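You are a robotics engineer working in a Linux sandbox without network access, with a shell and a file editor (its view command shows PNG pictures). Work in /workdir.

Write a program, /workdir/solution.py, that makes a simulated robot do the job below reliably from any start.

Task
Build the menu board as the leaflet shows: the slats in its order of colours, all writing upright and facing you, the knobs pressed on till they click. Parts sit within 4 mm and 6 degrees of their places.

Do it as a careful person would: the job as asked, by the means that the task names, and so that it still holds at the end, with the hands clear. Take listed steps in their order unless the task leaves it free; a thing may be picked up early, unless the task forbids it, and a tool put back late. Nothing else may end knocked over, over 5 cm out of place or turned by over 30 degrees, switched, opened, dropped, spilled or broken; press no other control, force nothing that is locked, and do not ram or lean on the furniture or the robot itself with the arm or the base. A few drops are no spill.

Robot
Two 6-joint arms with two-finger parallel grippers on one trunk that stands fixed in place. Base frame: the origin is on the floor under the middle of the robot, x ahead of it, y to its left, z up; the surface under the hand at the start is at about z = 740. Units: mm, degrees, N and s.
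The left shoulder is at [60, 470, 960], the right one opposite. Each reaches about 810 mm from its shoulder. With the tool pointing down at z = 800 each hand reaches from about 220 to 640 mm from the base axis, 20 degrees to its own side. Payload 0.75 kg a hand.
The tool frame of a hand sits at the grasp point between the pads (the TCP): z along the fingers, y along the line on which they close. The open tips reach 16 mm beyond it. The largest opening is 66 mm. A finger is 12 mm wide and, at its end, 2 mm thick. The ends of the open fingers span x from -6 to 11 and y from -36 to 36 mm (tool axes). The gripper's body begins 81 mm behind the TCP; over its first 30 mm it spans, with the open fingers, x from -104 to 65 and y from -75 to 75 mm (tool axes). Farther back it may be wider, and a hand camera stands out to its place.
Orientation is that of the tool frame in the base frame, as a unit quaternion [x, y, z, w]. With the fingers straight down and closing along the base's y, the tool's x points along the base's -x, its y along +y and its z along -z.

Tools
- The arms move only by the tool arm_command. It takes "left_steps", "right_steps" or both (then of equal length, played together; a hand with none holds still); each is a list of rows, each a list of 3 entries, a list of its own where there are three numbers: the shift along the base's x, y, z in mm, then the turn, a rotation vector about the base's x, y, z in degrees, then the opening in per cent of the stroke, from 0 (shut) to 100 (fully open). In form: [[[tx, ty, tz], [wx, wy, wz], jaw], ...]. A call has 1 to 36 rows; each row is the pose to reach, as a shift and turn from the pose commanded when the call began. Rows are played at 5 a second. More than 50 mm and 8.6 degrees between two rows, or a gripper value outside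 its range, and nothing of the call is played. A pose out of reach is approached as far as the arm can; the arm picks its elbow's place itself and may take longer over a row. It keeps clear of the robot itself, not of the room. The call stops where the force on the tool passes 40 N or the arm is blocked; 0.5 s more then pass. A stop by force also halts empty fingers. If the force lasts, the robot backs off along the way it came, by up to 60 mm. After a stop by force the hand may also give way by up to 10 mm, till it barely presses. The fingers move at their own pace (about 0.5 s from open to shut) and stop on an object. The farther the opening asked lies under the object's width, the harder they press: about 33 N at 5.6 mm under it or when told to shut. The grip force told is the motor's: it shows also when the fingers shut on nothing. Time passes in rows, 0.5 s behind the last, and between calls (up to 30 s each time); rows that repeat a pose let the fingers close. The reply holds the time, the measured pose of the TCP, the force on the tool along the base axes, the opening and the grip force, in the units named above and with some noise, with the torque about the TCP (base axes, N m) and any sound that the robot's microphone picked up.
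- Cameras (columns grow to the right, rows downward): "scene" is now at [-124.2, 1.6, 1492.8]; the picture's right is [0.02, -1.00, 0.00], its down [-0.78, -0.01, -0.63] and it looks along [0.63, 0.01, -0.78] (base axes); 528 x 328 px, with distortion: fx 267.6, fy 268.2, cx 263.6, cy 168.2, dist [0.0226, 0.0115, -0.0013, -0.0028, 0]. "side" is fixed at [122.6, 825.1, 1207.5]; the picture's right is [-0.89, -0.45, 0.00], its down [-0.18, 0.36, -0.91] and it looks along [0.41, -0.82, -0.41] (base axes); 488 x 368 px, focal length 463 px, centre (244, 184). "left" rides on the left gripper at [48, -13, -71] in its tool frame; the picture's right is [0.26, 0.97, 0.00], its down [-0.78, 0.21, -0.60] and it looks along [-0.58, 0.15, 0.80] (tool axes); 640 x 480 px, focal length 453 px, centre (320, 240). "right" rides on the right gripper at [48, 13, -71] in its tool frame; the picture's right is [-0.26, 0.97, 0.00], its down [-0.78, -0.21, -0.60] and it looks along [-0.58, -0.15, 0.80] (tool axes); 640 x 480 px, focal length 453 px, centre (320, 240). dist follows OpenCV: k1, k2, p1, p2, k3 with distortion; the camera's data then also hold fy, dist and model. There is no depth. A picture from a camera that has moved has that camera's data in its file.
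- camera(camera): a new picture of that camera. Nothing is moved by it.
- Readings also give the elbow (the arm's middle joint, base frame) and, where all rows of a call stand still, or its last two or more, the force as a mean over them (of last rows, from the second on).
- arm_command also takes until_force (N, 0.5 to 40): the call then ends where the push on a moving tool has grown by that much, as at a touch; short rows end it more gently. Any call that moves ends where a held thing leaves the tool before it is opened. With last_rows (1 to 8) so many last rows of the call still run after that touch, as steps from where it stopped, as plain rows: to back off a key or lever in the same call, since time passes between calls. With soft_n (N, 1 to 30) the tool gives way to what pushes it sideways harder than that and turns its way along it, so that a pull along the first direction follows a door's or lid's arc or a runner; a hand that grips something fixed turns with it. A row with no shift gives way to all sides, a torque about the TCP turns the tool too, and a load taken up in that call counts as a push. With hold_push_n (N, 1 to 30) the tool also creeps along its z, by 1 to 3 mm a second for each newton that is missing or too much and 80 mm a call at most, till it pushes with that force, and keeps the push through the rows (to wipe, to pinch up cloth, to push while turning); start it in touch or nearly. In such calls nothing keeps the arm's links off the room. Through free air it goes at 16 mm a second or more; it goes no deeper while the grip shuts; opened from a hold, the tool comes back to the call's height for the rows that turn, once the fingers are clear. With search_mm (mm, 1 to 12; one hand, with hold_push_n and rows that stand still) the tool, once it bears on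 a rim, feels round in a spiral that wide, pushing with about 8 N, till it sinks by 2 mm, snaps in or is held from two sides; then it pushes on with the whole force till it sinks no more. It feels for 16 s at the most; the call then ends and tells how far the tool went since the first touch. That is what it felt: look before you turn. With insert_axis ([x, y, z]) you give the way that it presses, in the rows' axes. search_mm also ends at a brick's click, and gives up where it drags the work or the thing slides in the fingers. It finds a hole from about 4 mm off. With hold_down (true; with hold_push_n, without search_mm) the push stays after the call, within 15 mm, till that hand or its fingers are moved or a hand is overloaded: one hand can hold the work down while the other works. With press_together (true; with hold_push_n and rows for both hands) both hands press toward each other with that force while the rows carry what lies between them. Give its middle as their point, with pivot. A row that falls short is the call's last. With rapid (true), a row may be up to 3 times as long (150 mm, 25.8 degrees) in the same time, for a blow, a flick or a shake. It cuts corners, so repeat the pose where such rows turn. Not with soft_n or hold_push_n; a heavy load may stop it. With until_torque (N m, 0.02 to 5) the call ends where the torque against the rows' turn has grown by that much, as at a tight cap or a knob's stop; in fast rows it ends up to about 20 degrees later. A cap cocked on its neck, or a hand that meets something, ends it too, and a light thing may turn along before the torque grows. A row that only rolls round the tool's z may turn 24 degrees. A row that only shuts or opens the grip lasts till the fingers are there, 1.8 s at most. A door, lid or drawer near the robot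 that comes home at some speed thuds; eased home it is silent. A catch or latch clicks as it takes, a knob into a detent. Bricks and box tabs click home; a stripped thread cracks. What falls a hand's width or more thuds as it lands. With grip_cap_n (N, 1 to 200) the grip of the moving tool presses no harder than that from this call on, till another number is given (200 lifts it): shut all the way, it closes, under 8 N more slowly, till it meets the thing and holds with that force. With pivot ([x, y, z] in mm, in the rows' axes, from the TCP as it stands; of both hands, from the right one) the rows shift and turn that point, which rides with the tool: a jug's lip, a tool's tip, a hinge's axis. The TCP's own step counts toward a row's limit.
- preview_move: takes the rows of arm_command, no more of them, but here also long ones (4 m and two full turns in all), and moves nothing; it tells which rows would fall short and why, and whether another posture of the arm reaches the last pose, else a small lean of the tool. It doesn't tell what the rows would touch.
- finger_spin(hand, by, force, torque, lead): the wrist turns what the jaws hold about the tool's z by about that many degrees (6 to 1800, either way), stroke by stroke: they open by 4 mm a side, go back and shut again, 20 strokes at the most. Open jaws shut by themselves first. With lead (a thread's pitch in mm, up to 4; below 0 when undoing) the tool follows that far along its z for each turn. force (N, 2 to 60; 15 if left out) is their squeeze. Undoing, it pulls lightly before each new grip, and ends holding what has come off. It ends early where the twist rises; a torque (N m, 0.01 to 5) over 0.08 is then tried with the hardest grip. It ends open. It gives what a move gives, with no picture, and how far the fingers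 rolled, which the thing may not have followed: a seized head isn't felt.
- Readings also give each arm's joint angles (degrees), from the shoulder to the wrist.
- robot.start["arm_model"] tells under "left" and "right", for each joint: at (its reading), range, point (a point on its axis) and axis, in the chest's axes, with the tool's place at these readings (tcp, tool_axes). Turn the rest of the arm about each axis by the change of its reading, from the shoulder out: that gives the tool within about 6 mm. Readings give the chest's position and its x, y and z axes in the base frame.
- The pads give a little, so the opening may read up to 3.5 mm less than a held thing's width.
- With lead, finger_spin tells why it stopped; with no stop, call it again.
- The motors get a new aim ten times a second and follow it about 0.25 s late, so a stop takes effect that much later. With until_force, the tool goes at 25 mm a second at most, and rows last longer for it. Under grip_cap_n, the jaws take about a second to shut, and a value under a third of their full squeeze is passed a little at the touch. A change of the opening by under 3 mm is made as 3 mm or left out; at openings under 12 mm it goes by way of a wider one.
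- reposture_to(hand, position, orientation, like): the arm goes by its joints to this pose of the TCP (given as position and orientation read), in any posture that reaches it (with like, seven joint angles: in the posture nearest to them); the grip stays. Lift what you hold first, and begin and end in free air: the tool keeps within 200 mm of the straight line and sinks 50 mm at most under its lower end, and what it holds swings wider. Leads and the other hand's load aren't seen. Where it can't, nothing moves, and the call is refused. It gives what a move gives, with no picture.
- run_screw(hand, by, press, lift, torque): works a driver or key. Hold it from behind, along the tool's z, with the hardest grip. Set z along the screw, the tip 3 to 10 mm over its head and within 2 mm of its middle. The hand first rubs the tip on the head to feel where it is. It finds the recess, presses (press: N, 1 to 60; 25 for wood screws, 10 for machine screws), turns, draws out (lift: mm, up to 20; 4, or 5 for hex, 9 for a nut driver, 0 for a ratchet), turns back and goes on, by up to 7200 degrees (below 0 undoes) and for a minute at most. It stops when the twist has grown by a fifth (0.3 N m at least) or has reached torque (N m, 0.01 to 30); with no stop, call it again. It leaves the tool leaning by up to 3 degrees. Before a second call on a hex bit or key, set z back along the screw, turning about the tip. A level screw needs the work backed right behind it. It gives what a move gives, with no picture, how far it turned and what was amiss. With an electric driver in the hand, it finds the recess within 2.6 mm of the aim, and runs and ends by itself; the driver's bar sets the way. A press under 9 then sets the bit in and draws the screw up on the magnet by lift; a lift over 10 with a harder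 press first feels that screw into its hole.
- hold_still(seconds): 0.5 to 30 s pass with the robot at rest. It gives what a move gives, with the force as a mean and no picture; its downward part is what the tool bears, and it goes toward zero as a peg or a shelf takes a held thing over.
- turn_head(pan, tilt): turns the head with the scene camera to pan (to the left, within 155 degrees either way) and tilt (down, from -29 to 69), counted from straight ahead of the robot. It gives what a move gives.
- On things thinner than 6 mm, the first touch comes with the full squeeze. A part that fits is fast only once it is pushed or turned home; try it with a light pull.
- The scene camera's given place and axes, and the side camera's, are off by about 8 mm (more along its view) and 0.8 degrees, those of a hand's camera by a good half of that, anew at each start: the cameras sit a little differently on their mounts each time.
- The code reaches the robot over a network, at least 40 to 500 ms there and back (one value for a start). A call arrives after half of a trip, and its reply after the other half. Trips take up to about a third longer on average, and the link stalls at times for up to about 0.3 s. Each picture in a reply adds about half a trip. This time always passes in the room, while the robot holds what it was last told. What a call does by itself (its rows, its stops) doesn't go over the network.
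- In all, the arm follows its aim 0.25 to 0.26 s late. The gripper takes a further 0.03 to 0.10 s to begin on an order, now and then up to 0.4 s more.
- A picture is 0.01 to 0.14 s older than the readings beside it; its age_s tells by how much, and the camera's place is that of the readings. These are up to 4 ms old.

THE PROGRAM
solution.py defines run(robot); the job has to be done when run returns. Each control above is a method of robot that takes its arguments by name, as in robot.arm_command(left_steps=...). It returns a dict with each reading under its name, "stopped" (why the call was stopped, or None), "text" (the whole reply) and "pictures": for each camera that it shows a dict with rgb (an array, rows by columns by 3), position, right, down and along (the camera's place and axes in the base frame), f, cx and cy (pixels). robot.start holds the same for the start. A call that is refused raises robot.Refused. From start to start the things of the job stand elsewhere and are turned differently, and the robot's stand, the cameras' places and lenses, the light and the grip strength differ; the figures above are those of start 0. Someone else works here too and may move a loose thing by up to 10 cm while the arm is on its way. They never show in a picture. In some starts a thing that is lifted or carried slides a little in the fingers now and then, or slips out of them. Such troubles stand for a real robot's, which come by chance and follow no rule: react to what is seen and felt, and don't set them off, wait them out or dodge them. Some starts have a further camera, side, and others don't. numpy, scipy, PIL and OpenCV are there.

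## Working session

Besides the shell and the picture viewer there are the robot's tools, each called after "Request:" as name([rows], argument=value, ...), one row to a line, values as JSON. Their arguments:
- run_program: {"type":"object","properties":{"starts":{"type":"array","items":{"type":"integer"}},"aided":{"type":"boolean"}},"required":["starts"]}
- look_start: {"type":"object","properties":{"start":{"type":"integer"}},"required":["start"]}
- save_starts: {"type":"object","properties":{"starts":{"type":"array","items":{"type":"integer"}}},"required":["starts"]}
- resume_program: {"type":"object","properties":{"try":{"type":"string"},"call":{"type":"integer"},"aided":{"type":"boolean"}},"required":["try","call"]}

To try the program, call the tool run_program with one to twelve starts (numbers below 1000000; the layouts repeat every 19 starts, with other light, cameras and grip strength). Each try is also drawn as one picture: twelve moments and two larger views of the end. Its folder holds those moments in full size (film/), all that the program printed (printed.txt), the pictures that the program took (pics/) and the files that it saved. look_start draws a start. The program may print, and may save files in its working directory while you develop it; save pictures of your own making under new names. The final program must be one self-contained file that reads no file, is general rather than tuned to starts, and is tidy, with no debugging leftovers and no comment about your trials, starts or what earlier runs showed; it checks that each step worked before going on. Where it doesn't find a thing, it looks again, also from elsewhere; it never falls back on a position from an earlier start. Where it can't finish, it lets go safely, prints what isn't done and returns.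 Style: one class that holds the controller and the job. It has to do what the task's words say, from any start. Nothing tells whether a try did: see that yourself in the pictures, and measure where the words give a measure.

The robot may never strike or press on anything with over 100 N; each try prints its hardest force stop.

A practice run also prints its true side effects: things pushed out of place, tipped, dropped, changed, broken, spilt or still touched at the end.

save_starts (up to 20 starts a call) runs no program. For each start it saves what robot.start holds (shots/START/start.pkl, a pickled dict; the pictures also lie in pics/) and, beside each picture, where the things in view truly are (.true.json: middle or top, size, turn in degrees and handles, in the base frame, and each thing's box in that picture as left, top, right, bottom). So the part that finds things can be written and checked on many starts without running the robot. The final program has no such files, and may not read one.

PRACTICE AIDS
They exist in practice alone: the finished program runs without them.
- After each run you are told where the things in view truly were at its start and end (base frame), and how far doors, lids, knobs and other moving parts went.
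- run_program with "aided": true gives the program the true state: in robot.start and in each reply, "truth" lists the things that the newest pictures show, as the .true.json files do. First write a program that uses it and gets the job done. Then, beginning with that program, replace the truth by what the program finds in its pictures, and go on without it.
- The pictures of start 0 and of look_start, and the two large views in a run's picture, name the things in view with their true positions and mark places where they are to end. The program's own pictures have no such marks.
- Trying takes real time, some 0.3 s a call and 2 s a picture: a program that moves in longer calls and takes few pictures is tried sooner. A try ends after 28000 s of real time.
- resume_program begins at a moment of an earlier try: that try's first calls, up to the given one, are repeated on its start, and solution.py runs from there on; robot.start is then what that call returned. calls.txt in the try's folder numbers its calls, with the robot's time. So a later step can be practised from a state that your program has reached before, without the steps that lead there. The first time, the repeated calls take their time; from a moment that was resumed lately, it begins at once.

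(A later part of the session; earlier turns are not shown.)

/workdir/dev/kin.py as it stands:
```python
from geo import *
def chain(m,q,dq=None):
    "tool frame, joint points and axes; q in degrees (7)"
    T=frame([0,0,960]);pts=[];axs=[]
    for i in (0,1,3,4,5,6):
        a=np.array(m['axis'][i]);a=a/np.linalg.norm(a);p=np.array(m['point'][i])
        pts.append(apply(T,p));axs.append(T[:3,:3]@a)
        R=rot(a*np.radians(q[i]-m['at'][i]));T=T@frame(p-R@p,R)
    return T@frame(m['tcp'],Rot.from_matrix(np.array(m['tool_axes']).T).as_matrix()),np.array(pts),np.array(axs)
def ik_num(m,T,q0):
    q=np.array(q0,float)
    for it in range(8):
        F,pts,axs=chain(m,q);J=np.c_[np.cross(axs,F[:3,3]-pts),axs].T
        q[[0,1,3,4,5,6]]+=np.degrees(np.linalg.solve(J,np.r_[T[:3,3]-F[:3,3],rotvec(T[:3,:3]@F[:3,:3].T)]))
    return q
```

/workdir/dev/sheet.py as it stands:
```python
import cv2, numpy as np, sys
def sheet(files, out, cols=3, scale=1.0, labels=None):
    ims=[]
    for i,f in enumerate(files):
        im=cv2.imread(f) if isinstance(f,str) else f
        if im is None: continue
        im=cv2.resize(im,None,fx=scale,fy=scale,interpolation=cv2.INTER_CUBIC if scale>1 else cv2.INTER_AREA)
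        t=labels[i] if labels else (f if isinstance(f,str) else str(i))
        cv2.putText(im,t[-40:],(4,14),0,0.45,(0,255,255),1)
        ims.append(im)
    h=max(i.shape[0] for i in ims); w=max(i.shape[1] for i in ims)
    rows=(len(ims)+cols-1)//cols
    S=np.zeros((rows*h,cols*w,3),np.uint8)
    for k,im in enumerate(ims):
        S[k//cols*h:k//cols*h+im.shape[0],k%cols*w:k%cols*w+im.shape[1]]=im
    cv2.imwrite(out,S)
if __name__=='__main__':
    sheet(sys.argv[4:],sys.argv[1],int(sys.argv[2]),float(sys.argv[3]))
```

View /workdir/dev/a.png

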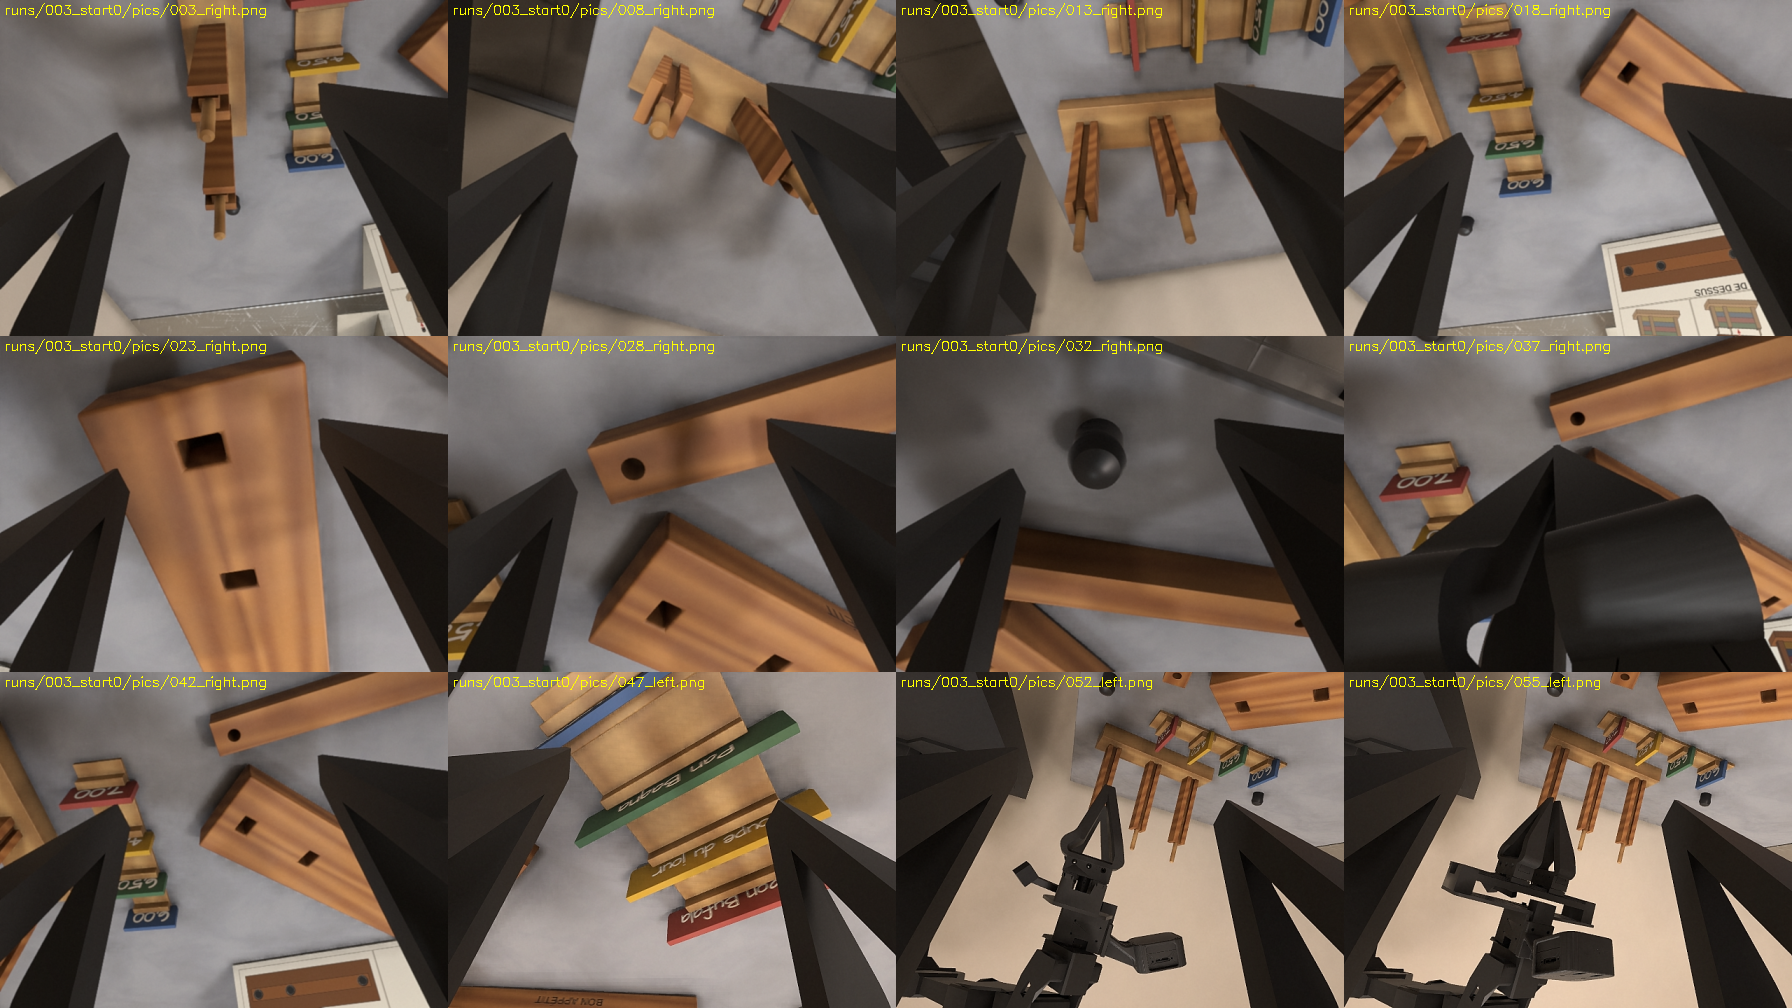

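```bash
cd /workdir; python3 - <<'E'
import cv2,glob
from dev.sheet import sheet
fs=sorted(glob.glob('runs/002_start0/pics/0*_left.png'))[1:]
ims=[cv2.rotate(cv2.imread(f),cv2.ROTATE_180) for f in fs]
sheet(ims[:4],'dev/a.png',2,1.4)
E
```

```text
(no output)
```

View /workdir/dev/a.png

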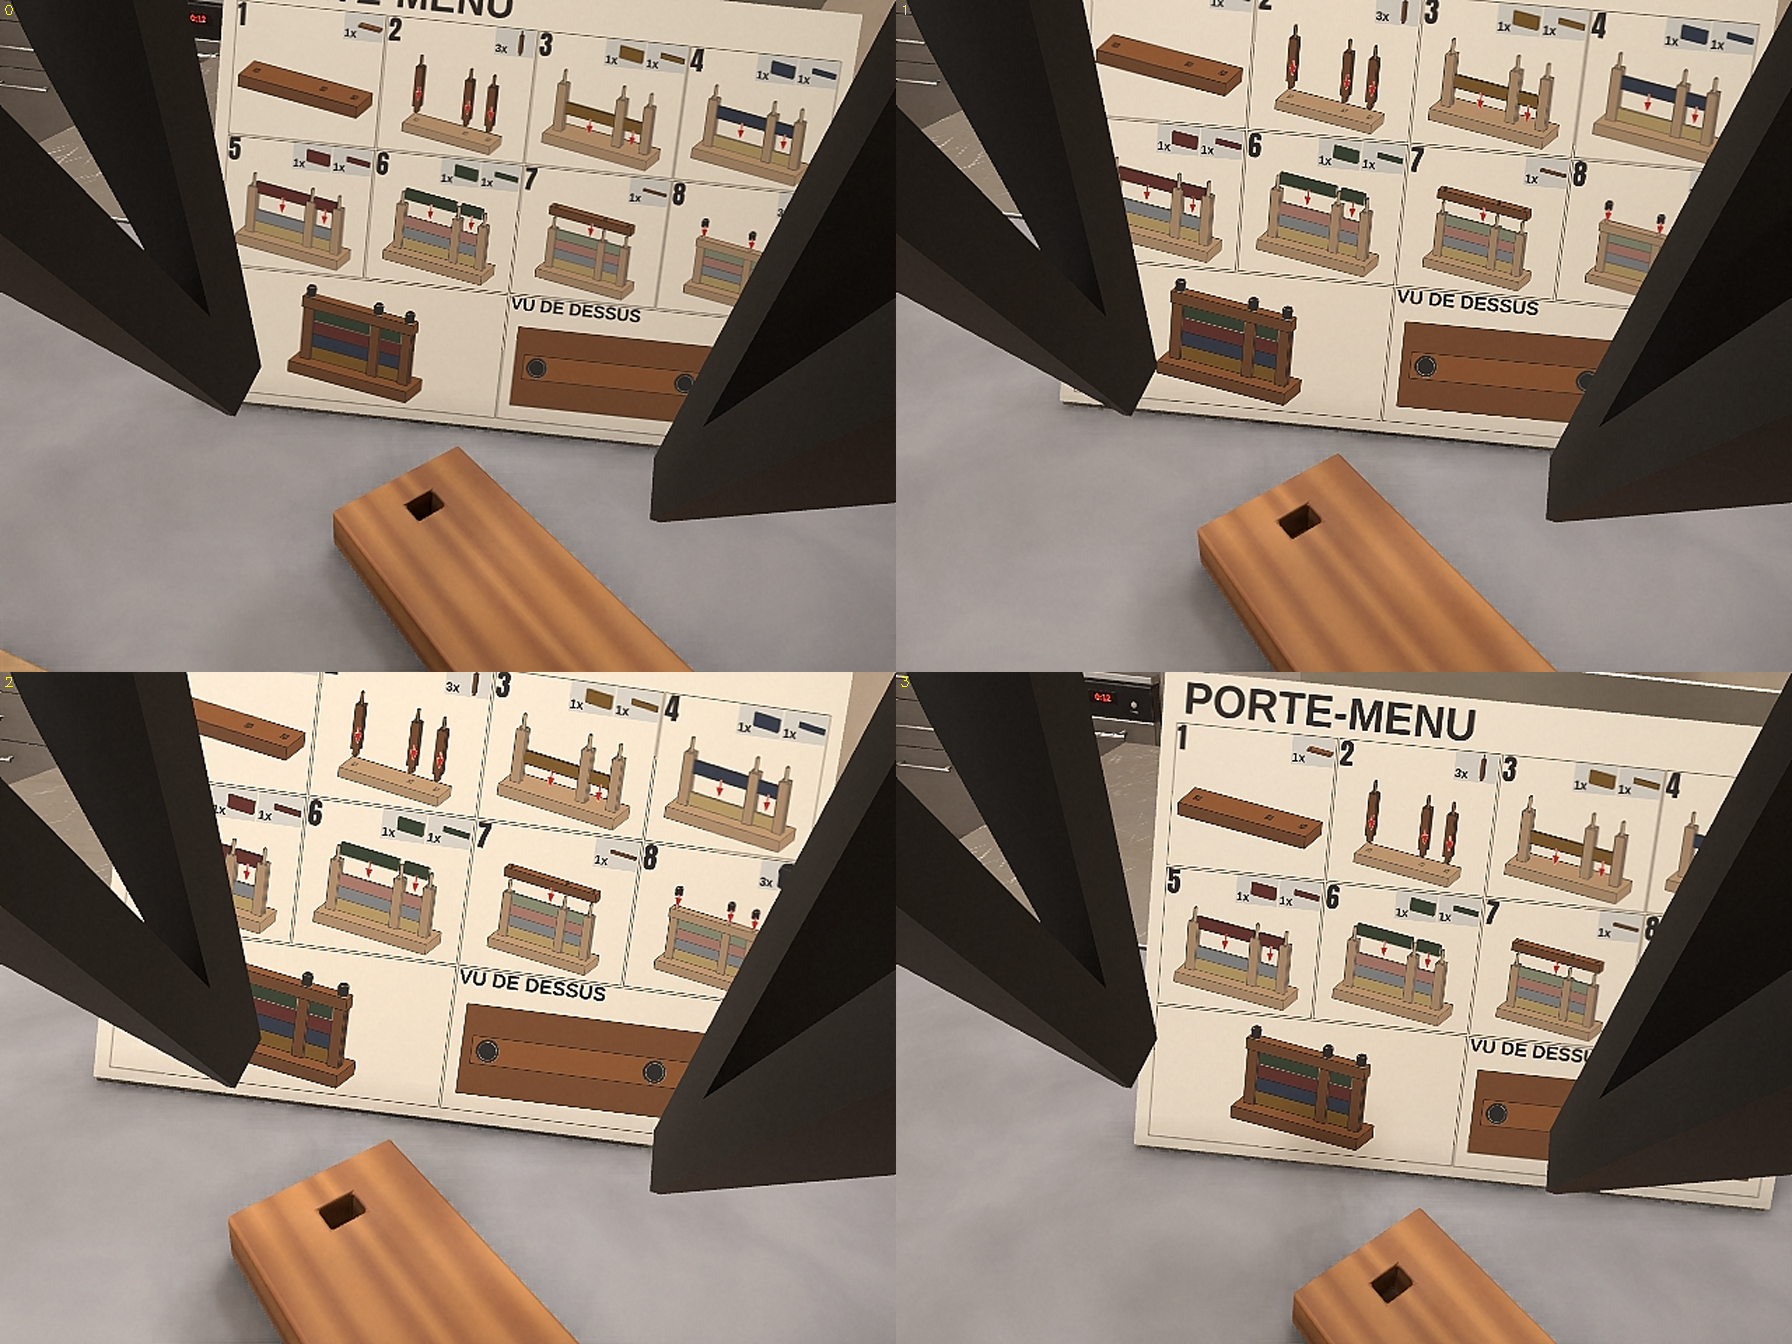

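```bash
cd /workdir/dev; cat > t9.py <<'E'
import pickle
from shapes import *
from sheet import sheet
L=pickle.load(open('../runs/004_start3/log.pkl','rb'))['log']
ims=[];lab=[]
for h in ('right','left'):
  for g in (66,53,40,20,7):
    sel=[l for l in L if l['hand']==h and abs(l['read'][h+'_finger_gap']-g)<3]
    print(h,g,len(sel),[l['read'][h+'_finger_gap'] for l in sel][:8])
    if not sel: continue
    m=np.percentile(np.array([l['pic']['rgb'] for l in sel[:14]]),80,axis=0)
    ims.append((255*(m[:,:,::-1]/255)**0.55).astype(np.uint8));lab.append(f'{h} {g}')
sheet([ims[i] for i in (0,2,3,4,5,8)],'a.png',3,1,[lab[i] for i in (0,2,3,4,5,8)])
E
python3 t9.py
```

```text
right 66 27 [66.0, 65.8, 66.0, 66.0, 66.0, 65.5, 65.5, 65.5]
right 53 4 [52.7, 52.6, 52.6, 53.0]
right 40 8 [40.0, 40.0, 39.5, 39.5, 39.5, 39.5, 39.6, 39.7]
right 20 5 [20.0, 20.0, 19.4, 19.6, 19.7]
right 7 10 [7.4, 7.4, 7.4, 7.4, 6.0, 6.1, 6.2, 6.2]
left 66 27 [66.0, 65.8, 65.6, 65.6, 65.6, 66.0, 66.0, 66.0]
left 53 4 [52.7, 53.0, 53.0, 52.7]
left 40 8 [40.0, 39.6, 39.7, 39.7, 39.7, 39.7, 40.0, 40.0]
left 20 5 [20.0, 19.6, 19.7, 20.0, 20.0]
left 7 10 [6.1, 6.1, 6.1, 6.1, 5.8, 5.8, 6.2, 6.2]
```

View /workdir/dev/a.png

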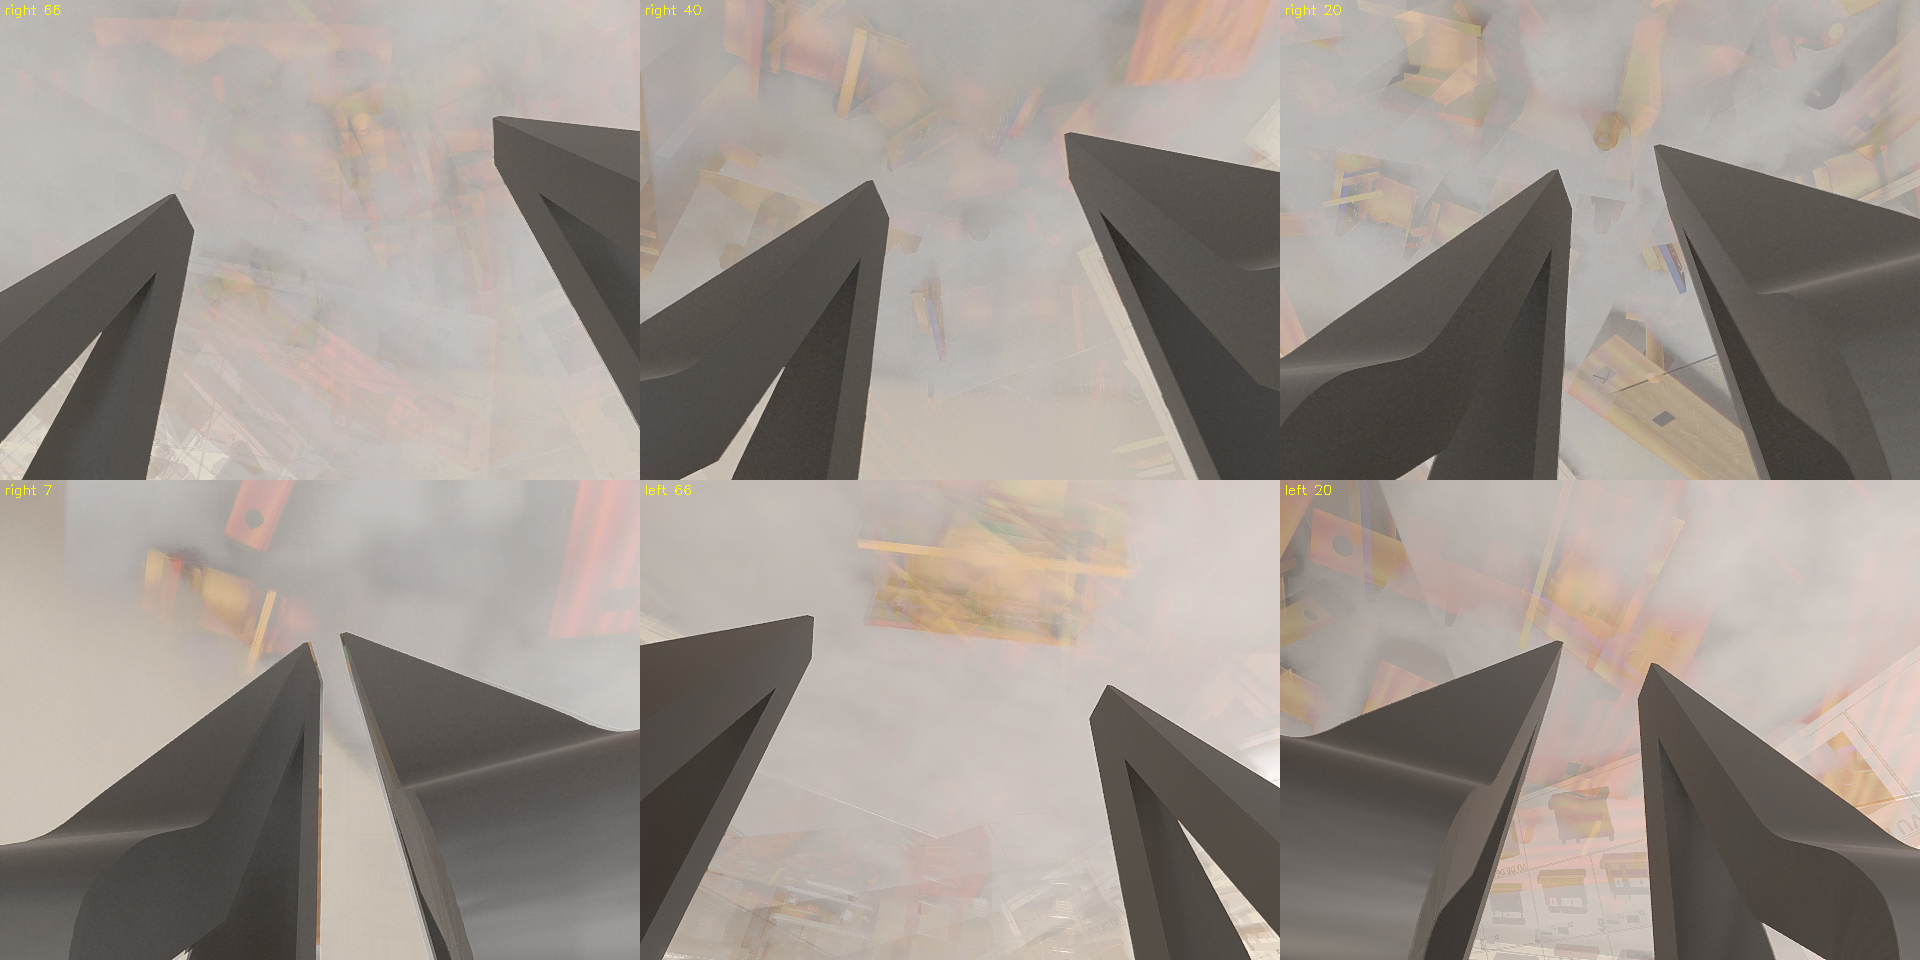

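```bash
cd /workdir/dev; cat t5.py; echo ------; cat t6.py; echo -----; cat ../solution.py | tail -40; python3 t6.py | head -150
```

```text
import pickle,sys
from kin import *
np.set_printoptions(precision=2,suppress=True,linewidth=200)
D=pickle.load(open(sys.argv[1],'rb'));m=D['model']['right'];I=[0,1,3,4,5,6]
for tag,p,R,r in D['out']:
    q0=r['right_joint angles'];qc=ik_num(m,frame(p,R),q0);qm=ik_num(m,frame(r['right_position'],Rot.from_quat(r['right_orientation']).as_matrix()),q0)
    print(tag,r['t'],p,'pos',np.array(r['right_position']),'q',qm[I],'lag',(qc-qm)[I],'F',r['right_ft_force'])
------
import pickle,sys
from kin import *
from scipy.optimize import least_squares
np.set_printoptions(precision=3,suppress=True,linewidth=200)
D=pickle.load(open(sys.argv[1],'rb'));m=D['model']['right'];I=[0,1,3,4,5,6]
rows=[]
for tag,p,R,r in D['out']:
    q0=r['right_joint angles'];qm=ik_num(m,frame(r['right_position'],Rot.from_quat(r['right_orientation']).as_matrix()),q0)
    F,pts,axs=chain(m,qm);J=np.c_[np.cross(axs,F[:3,3]-pts)/1000,axs]
    rows.append((ik_num(m,frame(p,R),q0)[I]-qm[I],J@np.r_[r['right_ft_force'],r['right_wrist_torque']],qm[I]-np.array(q0)[I]))
lag,tau,dq=map(np.array,zip(*rows))
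print('q diff',dq.std(0))
for j in range(6):
    a=np.polyfit(lag[:,j],tau[:,j],1);print(j,'Nm/deg',a[0],'zero at',-a[1]/a[0],'res Nm',np.std(np.polyval(a,lag[:,j])-tau[:,j]),'tau pct',np.percentile(tau[:,j],[3,15,50,85,97]),'lag',np.percentile(lag[:,j],[3,15,50,85,97]))
print(np.c_[lag,tau][43:64].round(2))
print(m['tool_axes'],m['tcp'])
W=np.array([np.r_[r['right_ft_force'],r['right_wrist_torque']] for t,p,R,r in D['out']])
A=np.c_[lag,np.ones(len(lag))]
X=np.linalg.lstsq(A,W,rcond=None)[0];print(X);print('res',(A@X-W).std(0))
print('J',J);print('K',(J@X[:6].T))
-----
        return s.last
    def snap(s,h,tag=''):
        rep=s.r.camera(camera=h)
        d={k:v for k,v in s.last.items() if k not in('pictures','text','arm_model')}
        s.log.append(dict(hand=h,tag=tag,read=d,pic=rep['pictures'][h],truth=rep.get('truth'),cmd=dict(s.cmd)))
    def save(s):
        pickle.dump(dict(log=s.log,model=s.r.start['arm_model']),open('log.pkl','wb'))
def aim(target,dist,yaw,pitch,hand):
    "pose whose camera looks at target (a little above the centre of the picture)"
    R=down(yaw,pitch); sg=1 if hand=='right' else -1
    cam=np.array([48,13*sg,-71.]); d=np.array([-0.42,-0.11*sg,0.9]); d/=np.linalg.norm(d)
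    return np.array(target,float)-R@(cam+d*dist),R
def wrist_ok(h,p,R,lim=585):
    w=p-200*R[:,2]; return 250<np.linalg.norm(w-[60,470 if h=='left' else -470,960])<lim
def run(robot):
    b=B(robot); out=[]
    h='right'
    def go(p,R,tag,**k):
        r=b.move(h,p,R,**k); out.append((tag,np.array(p,float),R,{k:v for k,v in r.items() if k not in('pictures','truth','text')}))
    b.move('left',[300,400,1050],down(0))
    R=down(90,10);p=np.array([360,-30,1000.])
    go(p,R,'arrive')
    for i in range(6): go(p,R,'hold',hold=4)
    for ax in (2,0,1):
        for sg in (-1,1,1,-1):
            for i in range(7):
                p=p+np.eye(3)[ax]*sg*(3 if ax==2 else 2); go(p,R,f'ax{ax}',hold=0)
    for ax in (2,0,1):
        for sg in (-1,1,1,-1):
            for i in range(3):
                R=Rot.from_rotvec(np.eye(3)[ax]*sg*0.7,degrees=True).as_matrix()@R; go(p,R,f'rot{ax}',hold=0)
    for n in (2,10,30):
        go(p-[0,0,90],R,f'down{n}',n=n); go(p-[0,0,90],R,'hold',hold=4);go(p,R,f'up{n}',n=n);go(p,R,'hold',hold=4)
    # dither
    for amp in (4,8):
        go(p-[0,30,60],R,'go'); go(p,R,'go')
        rows=[[[0,0,0],[0,0,0],100]]
        rows=[[list(np.array([1,1,1.])*amp*(-1)**k*(1-k/8)),[0,0,0],100] for k in range(9)]
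        r=robot.arm_command(right_steps=rows); out.append(('dither',p,R,{k:v for k,v in r.items() if k not in('pictures','truth','text')}))
    pickle.dump(dict(out=out,model=robot.start['arm_model']),open('log.pkl','wb'))Traceback (most recent call last):
  File "/workdir/dev/t6.py", line 5, in <module>
    D=pickle.load(open(sys.argv[1],'rb'));m=D['model']['right'];I=[0,1,3,4,5,6]
                       ~~~~~~~~^^^
IndexError: list index out of range
```

```bash
cd /workdir/dev; python3 t6.py ../runs/005_start1/log.pkl | head -12; python3 t5.py ../runs/005_start1/log.pkl | sed -e 's/q \[[^]]*\]//' | sed -n '1,92p' | awk 'NR<9 || NR%1==0' | cut -c1-170 | head -66
```

```text
q diff [0.039 0.054 0.082 0.054 0.076 0.061]
0 Nm/deg -0.4335298755939701 zero at 0.5662478304779822 res Nm 0.31774640788535813 tau pct [-0.613 -0.319 -0.011  0.312  0.71 ] lag [0.185 0.249 0.644 0.861 0.965]
1 Nm/deg 0.3080292614740405 zero at -1.8077290417684784 res Nm 0.7295788231901247 tau pct [-1.09  -0.71   0.248  0.975  1.354] lag [-2.349 -2.108 -1.112 -0.667 -0.121]
2 Nm/deg -2.133009200826538 zero at 1.1430601719540046 res Nm 1.1264743655122393 tau pct [-2.265 -1.949  0.342  1.96   2.124] lag [0.293 0.508 1.041 1.7   2.052]
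3 Nm/deg -0.016650212348240843 zero at -2.122292211377706 res Nm 0.12513608454891376 tau pct [-0.234 -0.135 -0.018  0.119  0.235] lag [-1.638 -1.527 -1.419 -1.244 -1.129]
4 Nm/deg 1.2664764440673661 zero at -1.6952554560020645 res Nm 1.1547412228058207 tau pct [-1.838 -1.538 -0.04   1.457  1.601] lag [-2.123 -1.886 -1.691 -1.485 -1.162]
5 Nm/deg -0.15212763125075876 zero at 0.4237799700044229 res Nm 0.028372391829369337 tau pct [-0.074 -0.052  0.006  0.055  0.074] lag [0.011 0.13  0.417 0.668 0.809]
[[ 0.55 -1.54  0.64 -1.53 -1.55  0.44  0.43  0.82  0.88  0.15  0.37  0.03]
 [ 0.38 -1.25  0.63 -1.48 -1.69  0.23  0.21  0.92  1.44  0.04  0.82  0.05]
 [ 0.25 -1.    0.32 -1.45 -1.53  0.27  0.17  0.37  1.2   0.07  0.91  0.03]
 [ 0.18 -0.61  0.3  -1.48 -1.4   0.1   0.84  0.49  1.45  0.26  1.07  0.03]
 [ 0.2  -0.76  0.82 -1.46 -1.67  0.07  0.51  1.07  2.24  0.07  1.54  0.01]
arrive 5.5 [ 360.  -30. 1000.] pos [360.6 -34.4 998. ]  lag [ 0.81 -0.6   0.68 -1.26 -1.76  0.01] F [-4.9, -5.6, -2.1]
hold 7.3 [ 360.  -30. 1000.] pos [360.9 -33.7 998.2]  lag [ 0.79 -0.81  1.06 -1.26 -1.94  0.14] F [-2.8, -5.9, -1.1]
hold 9.1 [ 360.  -30. 1000.] pos [360.9 -33.5 998.3]  lag [ 0.77 -0.75  0.97 -1.24 -1.8   0.13] F [-3.1, -4.9, -0.8]
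hold 10.9 [ 360.  -30. 1000.] pos [360.9 -33.3 998.3]  lag [ 0.76 -0.79  1.04 -1.24 -1.83  0.11] F [-3.5, -4.0, -1.2]
hold 12.8 [ 360.  -30. 1000.] pos [361.1 -32.6 998.4]  lag [ 0.73 -0.87  1.2  -1.23 -1.79  0.24] F [-1.8, -2.6, -1.0]
hold 14.6 [ 360.  -30. 1000.] pos [361.1 -32.5 998.4]  lag [ 0.77 -0.88  1.2  -1.35 -1.77  0.28] F [-2.4, -2.6, -0.5]
hold 16.4 [ 360.  -30. 1000.] pos [361.  -32.4 998.3]  lag [ 0.75 -0.88  1.19 -1.35 -1.76  0.27] F [-1.2, -3.5, 0.3]
ax2 17.4 [360. -30. 997.] pos [361.5 -31.3 997.9]  lag [ 0.75 -0.99  1.83 -1.42 -2.05  0.23] F [0.0, 1.4, 2.1]
ax2 18.5 [360. -30. 994.] pos [361.8 -31.  995.9]  lag [ 0.74 -0.89  1.84 -1.39 -1.93  0.24] F [-0.2, 1.9, 1.5]
ax2 19.5 [360. -30. 991.] pos [361.9 -31.  992.5]  lag [ 0.75 -0.88  1.75 -1.38 -1.84  0.1 ] F [1.0, 0.6, 1.7]
ax2 20.5 [360. -30. 988.] pos [361.4 -31.3 987.7]  lag [ 0.69 -0.94  1.54 -1.29 -1.81  0.08] F [1.3, 2.2, 2.6]
ax2 21.5 [360. -30. 985.] pos [361.3 -31.4 984.8]  lag [ 0.69 -0.9   1.48 -1.29 -1.8   0.09] F [2.3, 0.7, 1.2]
ax2 22.5 [360. -30. 982.] pos [361.3 -31.3 982.4]  lag [ 0.73 -0.9   1.58 -1.41 -1.89  0.13] F [1.6, 2.5, 1.7]
ax2 23.5 [360. -30. 979.] pos [361.5 -31.1 980.1]  lag [ 0.72 -0.76  1.47 -1.38 -1.69  0.15] F [1.0, 1.1, 1.4]
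ax2 24.5 [360. -30. 982.] pos [360.7 -32.2 979.7]  lag [ 0.71 -0.95  1.18 -1.35 -1.8   0.15] F [-2.4, -4.1, -1.2]
ax2 25.5 [360. -30. 985.] pos [359.5 -33.2 980.3]  lag [ 0.7  -0.88  0.64 -1.41 -1.67  0.32] F [-3.6, -4.3, -2.8]
ax2 26.6 [360. -30. 988.] pos [359.4 -33.3 981.5]  lag [ 0.7  -0.95  0.42 -1.43 -1.49  0.35] F [-3.3, -4.1, -1.9]
ax2 27.6 [360. -30. 991.] pos [359.2 -33.3 984.8]  lag [ 0.68 -0.92  0.42 -1.42 -1.53  0.39] F [-2.9, -3.5, -1.7]
ax2 28.6 [360. -30. 994.] pos [359.2 -33.2 987.5]  lag [ 0.68 -0.93  0.39 -1.43 -1.49  0.46] F [-2.9, -4.2, -2.0]
ax2 29.6 [360. -30. 997.] pos [359.1 -33.5 989.1]  lag [ 0.7  -1.05  0.33 -1.47 -1.54  0.48] F [-2.4, -3.7, -2.5]
ax2 30.6 [ 360.  -30. 1000.] pos [359.4 -32.6 994.5]  lag [ 0.65 -0.99  0.67 -1.41 -1.6   0.46] F [-4.2, -3.4, -2.4]
ax2 31.7 [ 360.  -30. 1003.] pos [359.2 -32.8 997.1]  lag [ 0.65 -1.01  0.63 -1.44 -1.65  0.53] F [-3.0, -3.7, -2.3]
ax2 32.7 [ 360.  -30. 1006.] pos [359.3 -32.9 999.6]  lag [ 0.67 -1.    0.51 -1.44 -1.55  0.55] F [-3.4, -4.4, -2.5]
ax2 33.7 [ 360.  -30. 1009.] pos [ 359.6  -32.2 1005.3]  lag [ 0.63 -0.92  0.88 -1.4  -1.65  0.62] F [-3.2, -5.8, -2.7]
ax2 34.7 [ 360.  -30. 1012.] pos [ 359.3  -32.5 1007.5]  lag [ 0.63 -0.9   0.7  -1.42 -1.61  0.62] F [-3.7, -5.3, -3.1]
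ax2 35.8 [ 360.  -30. 1015.] pos [ 359.5  -32.3 1011.8]  lag [ 0.68 -0.89  0.91 -1.53 -1.71  0.79] F [-4.3, -6.0, -2.3]
ax2 36.8 [ 360.  -30. 1018.] pos [ 359.7  -32.1 1015.3]  lag [ 0.63 -0.88  0.99 -1.39 -1.69  0.56] F [-5.8, -5.4, -2.7]
ax2 37.8 [ 360.  -30. 1021.] pos [ 359.4  -32.1 1017.6]  lag [ 0.6  -0.81  0.74 -1.38 -1.51  0.54] F [-5.3, -6.8, -2.4]
ax2 38.8 [ 360.  -30. 1018.] pos [ 359.6  -31.8 1017.3]  lag [ 0.64 -0.97  1.52 -1.5  -2.11  0.52] F [-3.8, -4.3, -1.8]
ax2 39.8 [ 360.  -30. 1015.] pos [ 361.3  -30.2 1017.2]  lag [ 0.66 -1.13  2.32 -1.42 -2.18  0.5 ] F [0.6, -0.3, 2.6]
ax2 40.8 [ 360.  -30. 1012.] pos [ 361.1  -30.1 1013.9]  lag [ 0.68 -1.08  2.15 -1.53 -2.05  0.55] F [1.4, 0.9, 1.2]
ax2 41.8 [ 360.  -30. 1009.] pos [ 360.9  -30.1 1010. ]  lag [ 0.66 -1.1   2.03 -1.53 -2.01  0.4 ] F [1.8, 1.5, 1.8]
ax2 42.8 [ 360.  -30. 1006.] pos [ 360.7  -30.7 1004.6]  lag [ 0.65 -1.21  1.79 -1.46 -2.01  0.27] F [1.7, 2.9, 2.0]
ax2 43.9 [ 360.  -30. 1003.] pos [ 360.7  -30.4 1001.5]  lag [ 0.63 -1.16  1.67 -1.44 -1.83  0.27] F [1.8, 2.3, 1.8]
ax2 44.9 [ 360.  -30. 1000.] pos [361.1 -30.3 998.9]  lag [ 0.69 -1.11  1.65 -1.54 -1.73  0.28] F [1.1, 2.3, 1.7]
ax0 45.9 [ 358.  -30. 1000.] pos [360.5 -31.1 996.1]  lag [ 0.85 -1.46  1.74 -1.5  -1.85  0.54] F [2.7, 4.6, 2.6]
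ax0 46.9 [ 356.  -30. 1000.] pos [359.3 -31.4 993.6]  lag [ 0.92 -1.71  1.71 -1.43 -1.81  0.54] F [3.8, 5.1, 2.0]
ax0 47.9 [ 354.  -30. 1000.] pos [356.9 -31.7 989.6]  lag [ 0.93 -1.97  1.39 -1.51 -1.7   0.7 ] F [5.4, 6.4, 1.6]
ax0 48.9 [ 352.  -30. 1000.] pos [354.8 -31.8 988.6]  lag [ 0.94 -2.03  1.3  -1.54 -1.67  0.8 ] F [5.4, 7.1, 1.3]
ax0 49.9 [ 350.  -30. 1000.] pos [352.6 -31.9 989.1]  lag [ 0.94 -1.96  1.28 -1.54 -1.7   0.8 ] F [5.9, 7.4, 0.9]
ax0 50.9 [ 348.  -30. 1000.] pos [350.5 -31.  989.6]  lag [ 0.87 -2.12  1.63 -1.54 -1.88  0.72] F [4.3, 6.3, 0.6]
ax0 51.9 [ 346.  -30. 1000.] pos [349.2 -31.2 989.2]  lag [ 0.96 -2.17  1.63 -1.56 -1.84  0.81] F [5.1, 5.7, 1.1]
ax0 53.0 [ 348.  -30. 1000.] pos [349.1 -31.1 989.3]  lag [ 0.75 -1.89  1.18 -1.53 -1.66  0.62] F [2.2, 2.2, -1.3]
ax0 54.1 [ 350.  -30. 1000.] pos [348.6 -31.5 989.4]  lag [ 0.55 -1.54  0.64 -1.53 -1.55  0.44] F [-1.7, -1.0, -1.7]
ax0 55.1 [ 352.  -30. 1000.] pos [349.  -31.3 991.9]  lag [ 0.38 -1.25  0.63 -1.48 -1.69  0.23] F [-2.7, -3.2, -2.1]
ax0 56.1 [ 354.  -30. 1000.] pos [349.7 -31.2 992.6]  lag [ 0.25 -1.    0.32 -1.45 -1.53  0.27] F [-2.8, -3.6, -1.0]
ax0 57.1 [ 356.  -30. 1000.] pos [351.2 -30.7 996. ]  lag [ 0.18 -0.61  0.3  -1.48 -1.4   0.1 ] F [-4.4, -3.6, -1.4]
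ax0 58.1 [ 358.  -30. 1000.] pos [353.9 -30.1 997.5]  lag [ 0.2  -0.76  0.82 -1.46 -1.67  0.07] F [-5.0, -5.7, -2.6]
ax0 59.2 [ 360.  -30. 1000.] pos [355.9 -30.4 997.3]  lag [ 0.22 -0.7   0.69 -1.45 -1.61  0.09] F [-4.3, -5.8, -1.8]
ax0 60.2 [ 362.  -30. 1000.] pos [358.2 -30.7 998. ]  lag [ 0.26 -0.59  0.63 -1.44 -1.56  0.12] F [-5.9, -5.8, -1.3]
ax0 61.2 [ 364.  -30. 1000.] pos [360.2 -29.9 998.3]  lag [ 0.2  -0.77  1.   -1.43 -1.74  0.04] F [-4.0, -6.1, -2.4]
ax0 62.2 [ 366.  -30. 1000.] pos [362.2 -30.2 997.8]  lag [ 0.18 -0.83  1.02 -1.32 -1.83  0.01] F [-4.6, -5.7, -2.4]
ax0 63.2 [ 368.  -30. 1000.] pos [363.6 -30.2 997.8]  lag [ 0.17 -0.61  0.64 -1.41 -1.54  0.02] F [-4.6, -5.5, -2.1]
ax0 64.2 [ 370.  -30. 1000.] pos [366.1 -30.4 997.9]  lag [ 0.22 -0.66  0.74 -1.42 -1.61  0.06] F [-5.1, -6.2, -3.1]
ax0 65.2 [ 372.  -30. 1000.] pos [368.3 -30.5 998.2]  lag [ 0.25 -0.8   1.06 -1.43 -1.91  0.13] F [-5.7, -5.5, -1.9]
ax0 66.2 [ 374.  -30. 1000.] pos [370.7 -30.6 997.1]  lag [ 0.29 -0.84  0.91 -1.43 -1.74  0.19] F [-5.2, -6.1, -2.3]
ax0 67.3 [ 372.  -30. 1000.] pos [371.  -30.7 997.2]  lag [ 0.5  -1.2   1.55 -1.45 -2.02  0.29] F [-1.4, -1.7, -0.1]
ax0 68.3 [ 370.  -30. 1000.] pos [371.3 -30.4 996.6]  lag [ 0.64 -1.54  2.02 -1.34 -2.07  0.42] F [2.2, 2.2, 0.5]
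ax0 69.3 [ 368.  -30. 1000.] pos [370.6 -30.9 994.4]  lag [ 0.84 -1.81  2.06 -1.51 -2.07  0.64] F [3.4, 3.5, 0.8]
ax0 70.3 [ 366.  -30. 1000.] pos [370.1 -31.8 991.4]  lag [ 1.01 -2.15  2.08 -1.45 -2.13  0.59] F [3.8, 4.5, 1.7]
ax0 71.3 [ 364.  -30. 1000.] pos [367.8 -30.7 990.3]  lag [ 0.92 -2.41  2.33 -1.47 -2.2   0.59] F [5.7, 5.4, 2.2]
ax0 72.4 [ 362.  -30. 1000.] pos [365.6 -30.9 987.8]  lag [ 0.92 -2.4   1.83 -1.49 -1.83  0.57] F [5.6, 7.0, 1.5]
ax0 73.4 [ 360.  -30. 1000.] pos [363.5 -31.  988.1]  lag [ 0.93 -2.35  1.79 -1.5  -1.84  0.58] F [5.4, 6.8, 1.8]
ax1 74.4 [ 360.  -32. 1000.] pos [362.5 -32.4 988.1]  lag [ 0.8  -2.31  1.7  -1.48 -1.78  0.46] F [5.6, 6.2, 1.3]
ax1 75.4 [ 360.  -34. 1000.] pos [361.1 -34.1 988.4]  lag [ 0.65 -2.14  1.47 -1.46 -1.7   0.33] F [5.6, 7.6, 2.0]
ax1 76.4 [ 360.  -36. 1000.] pos [360.1 -35.5 988.6]  lag [ 0.52 -2.1   1.42 -1.44 -1.68  0.21] F [4.8, 8.4, 2.4]
```

```bash
cd /workdir; python3 dev/sheet.py dev/a.png 3 1.3 shots/0/pics/000_side.png shots/3/pics/000_side.png shots/7/pics/000_side.png shots/0/pics/000_scene.png shots/3/pics/000_scene.png shots/7/pics/000_scene.png shots/10/pics/000_side.png shots/10/pics/000_scene.png shots/14/pics/000_scene.png; python3 - <<'E'
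import pickle
for i in range(19):
    s=pickle.load(open(f'shots/{i}/start.pkl','rb'))
    print(i,s['chest position'],s['chest axes'][0],s['arm_model']['right']['point'][1],s['head pan, tilt'],s['pictures']['scene']['position'],s['left_position'],s['right_position'])
E
```

```text
0 [0.3, 0.2, 960.0] [1.0, -0.0002, 0.0] [60.0, -470.0, 0.0] [1.0, 50.9] [-124.2    1.6 1492.8] [347.6, 61.5, 1019.9] [400.4, -274.2, 1003.7]
1 [-0.2, 0.2, 960.1] [1.0, -0.0002, 0.0] [60.0, -470.0, 0.0] [-10.9, 54.9] [-130.2  -14.7 1487.2] [276.1, 85.0, 1077.9] [321.2, -147.5, 1061.2]
2 [-0.1, 0.2, 959.9] [1.0, -0.0002, 0.0] [60.0, -470.0, 0.0] [-11.8, 50.1] [-125.2  -17.1 1493.9] [333.3, 117.4, 1003.3] [376.1, -180.4, 984.1]
3 [0.1, 0.1, 959.8] [1.0, -0.0002, 0.0] [60.0, -470.0, 0.0] [7.5, 48.1] [-122.    11.3 1496.9] [343.5, 82.0, 996.9] [332.7, -252.6, 1077.5]
4 [-0.1, -0.0, 959.9] [1.0, -0.0002, 0.0] [60.0, -470.0, 0.0] [7.1, 60.4] [-136.2    8.9 1480.1] [340.4, 93.0, 1031.9] [390.1, -247.8, 1043.0]
5 [0.0, 0.2, 959.9] [1.0, 0.0, 0.0] [60.0, -470.0, 0.0] [11.1, 49.0] [-123.8   16.3 1495.6] [279.3, 76.2, 1064.5] [343.3, -237.4, 1019.5]
6 [0.0, 0.2, 960.0] [1.0, -0.0002, 0.0] [60.0, -470.0, 0.0] [5.5, 50.4] [-124.1    8.1 1493.6] [342.1, 85.8, 984.5] [358.2, -215.0, 1048.6]
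7 [0.1, -0.2, 959.9] [1.0, -0.0002, 0.0] [60.0, -470.0, 0.0] [7.2, 52.7] [-126.9   10.1 1490.2] [280.6, 71.1, 1067.5] [359.0, -213.5, 1014.5]
8 [0.0, -0.0, 960.2] [1.0, -0.0002, 0.0] [60.0, -470.0, 0.0] [5.4, 43.7] [-117.5    8.5 1503.7] [282.6, 64.7, 1049.3] [382.8, -305.4, 1000.4]
9 [-0.1, -0.0, 959.9] [1.0, -0.0002, 0.0] [60.0, -470.0, 0.0] [4.7, 44.8] [-118.3    7.2 1502. ] [285.9, 43.2, 1044.8] [455.8, -336.3, 1018.1]
10 [0.0, 0.2, 960.2] [1.0, -0.0002, 0.0] [60.0, -470.0, 0.0] [-14.7, 55.4] [-132.   -19.8 1486.5] [335.5, 111.2, 1033.6] [354.5, -221.3, 1016.1]
11 [0.0, 0.1, 959.8] [1.0, -0.0002, 0.0] [60.0, -470.0, 0.0] [-4.3, 48.8] [-122.3   -6.3 1495.8] [328.3, 132.7, 1039.9] [389.3, -265.5, 1010.2]
12 [-0.1, -0.1, 960.1] [1.0, -0.0002, 0.0] [60.0, -470.0, 0.0] [2.4, 56.5] [-130.9    3.2 1484.9] [350.4, 40.6, 1006.0] [394.0, -297.6, 1046.9]
13 [0.0, -0.0, 960.0] [1.0, -0.0002, 0.0] [60.0, -470.0, 0.0] [10.4, 57.5] [-133.1   13.5 1483.7] [389.9, 148.1, 958.9] [358.5, -214.1, 1031.4]
14 [-0.0, 0.1, 960.1] [1.0, 0.0, 0.0] [60.0, -470.0, 0.0] [-9.7, 61.1] [-137.6  -12.  1479.1] [345.0, 74.5, 983.6] [441.9, -331.4, 1004.4]
15 [-0.3, 0.0, 959.8] [1.0, -0.0002, 0.0] [60.0, -470.0, 0.0] [-9.2, 58.9] [-134.6  -11.7 1481.9] [287.3, -17.7, 958.0] [353.8, -379.4, 1077.7]
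16 [-0.2, 0.0, 960.0] [1.0, -0.0002, 0.0] [60.0, -470.0, 0.0] [-2.2, 48.3] [-121.6   -3.2 1496.6] [339.7, 96.4, 1020.8] [320.4, -149.6, 1049.4]
17 [0.1, 0.2, 959.9] [1.0, 0.0, 0.0] [60.0, -470.0, 0.0] [-5.3, 53.0] [-126.9   -7.4 1489.8] [343.8, 78.0, 983.4] [314.0, -163.1, 1032.5]
18 [-0.0, 0.1, 960.0] [1.0, 0.0, 0.0] [60.0, -470.0, 0.0] [-4.1, 45.5] [-119.    -6.4 1500.8] [346.3, 66.3, 1027.7] [391.9, -247.8, 990.6]
```

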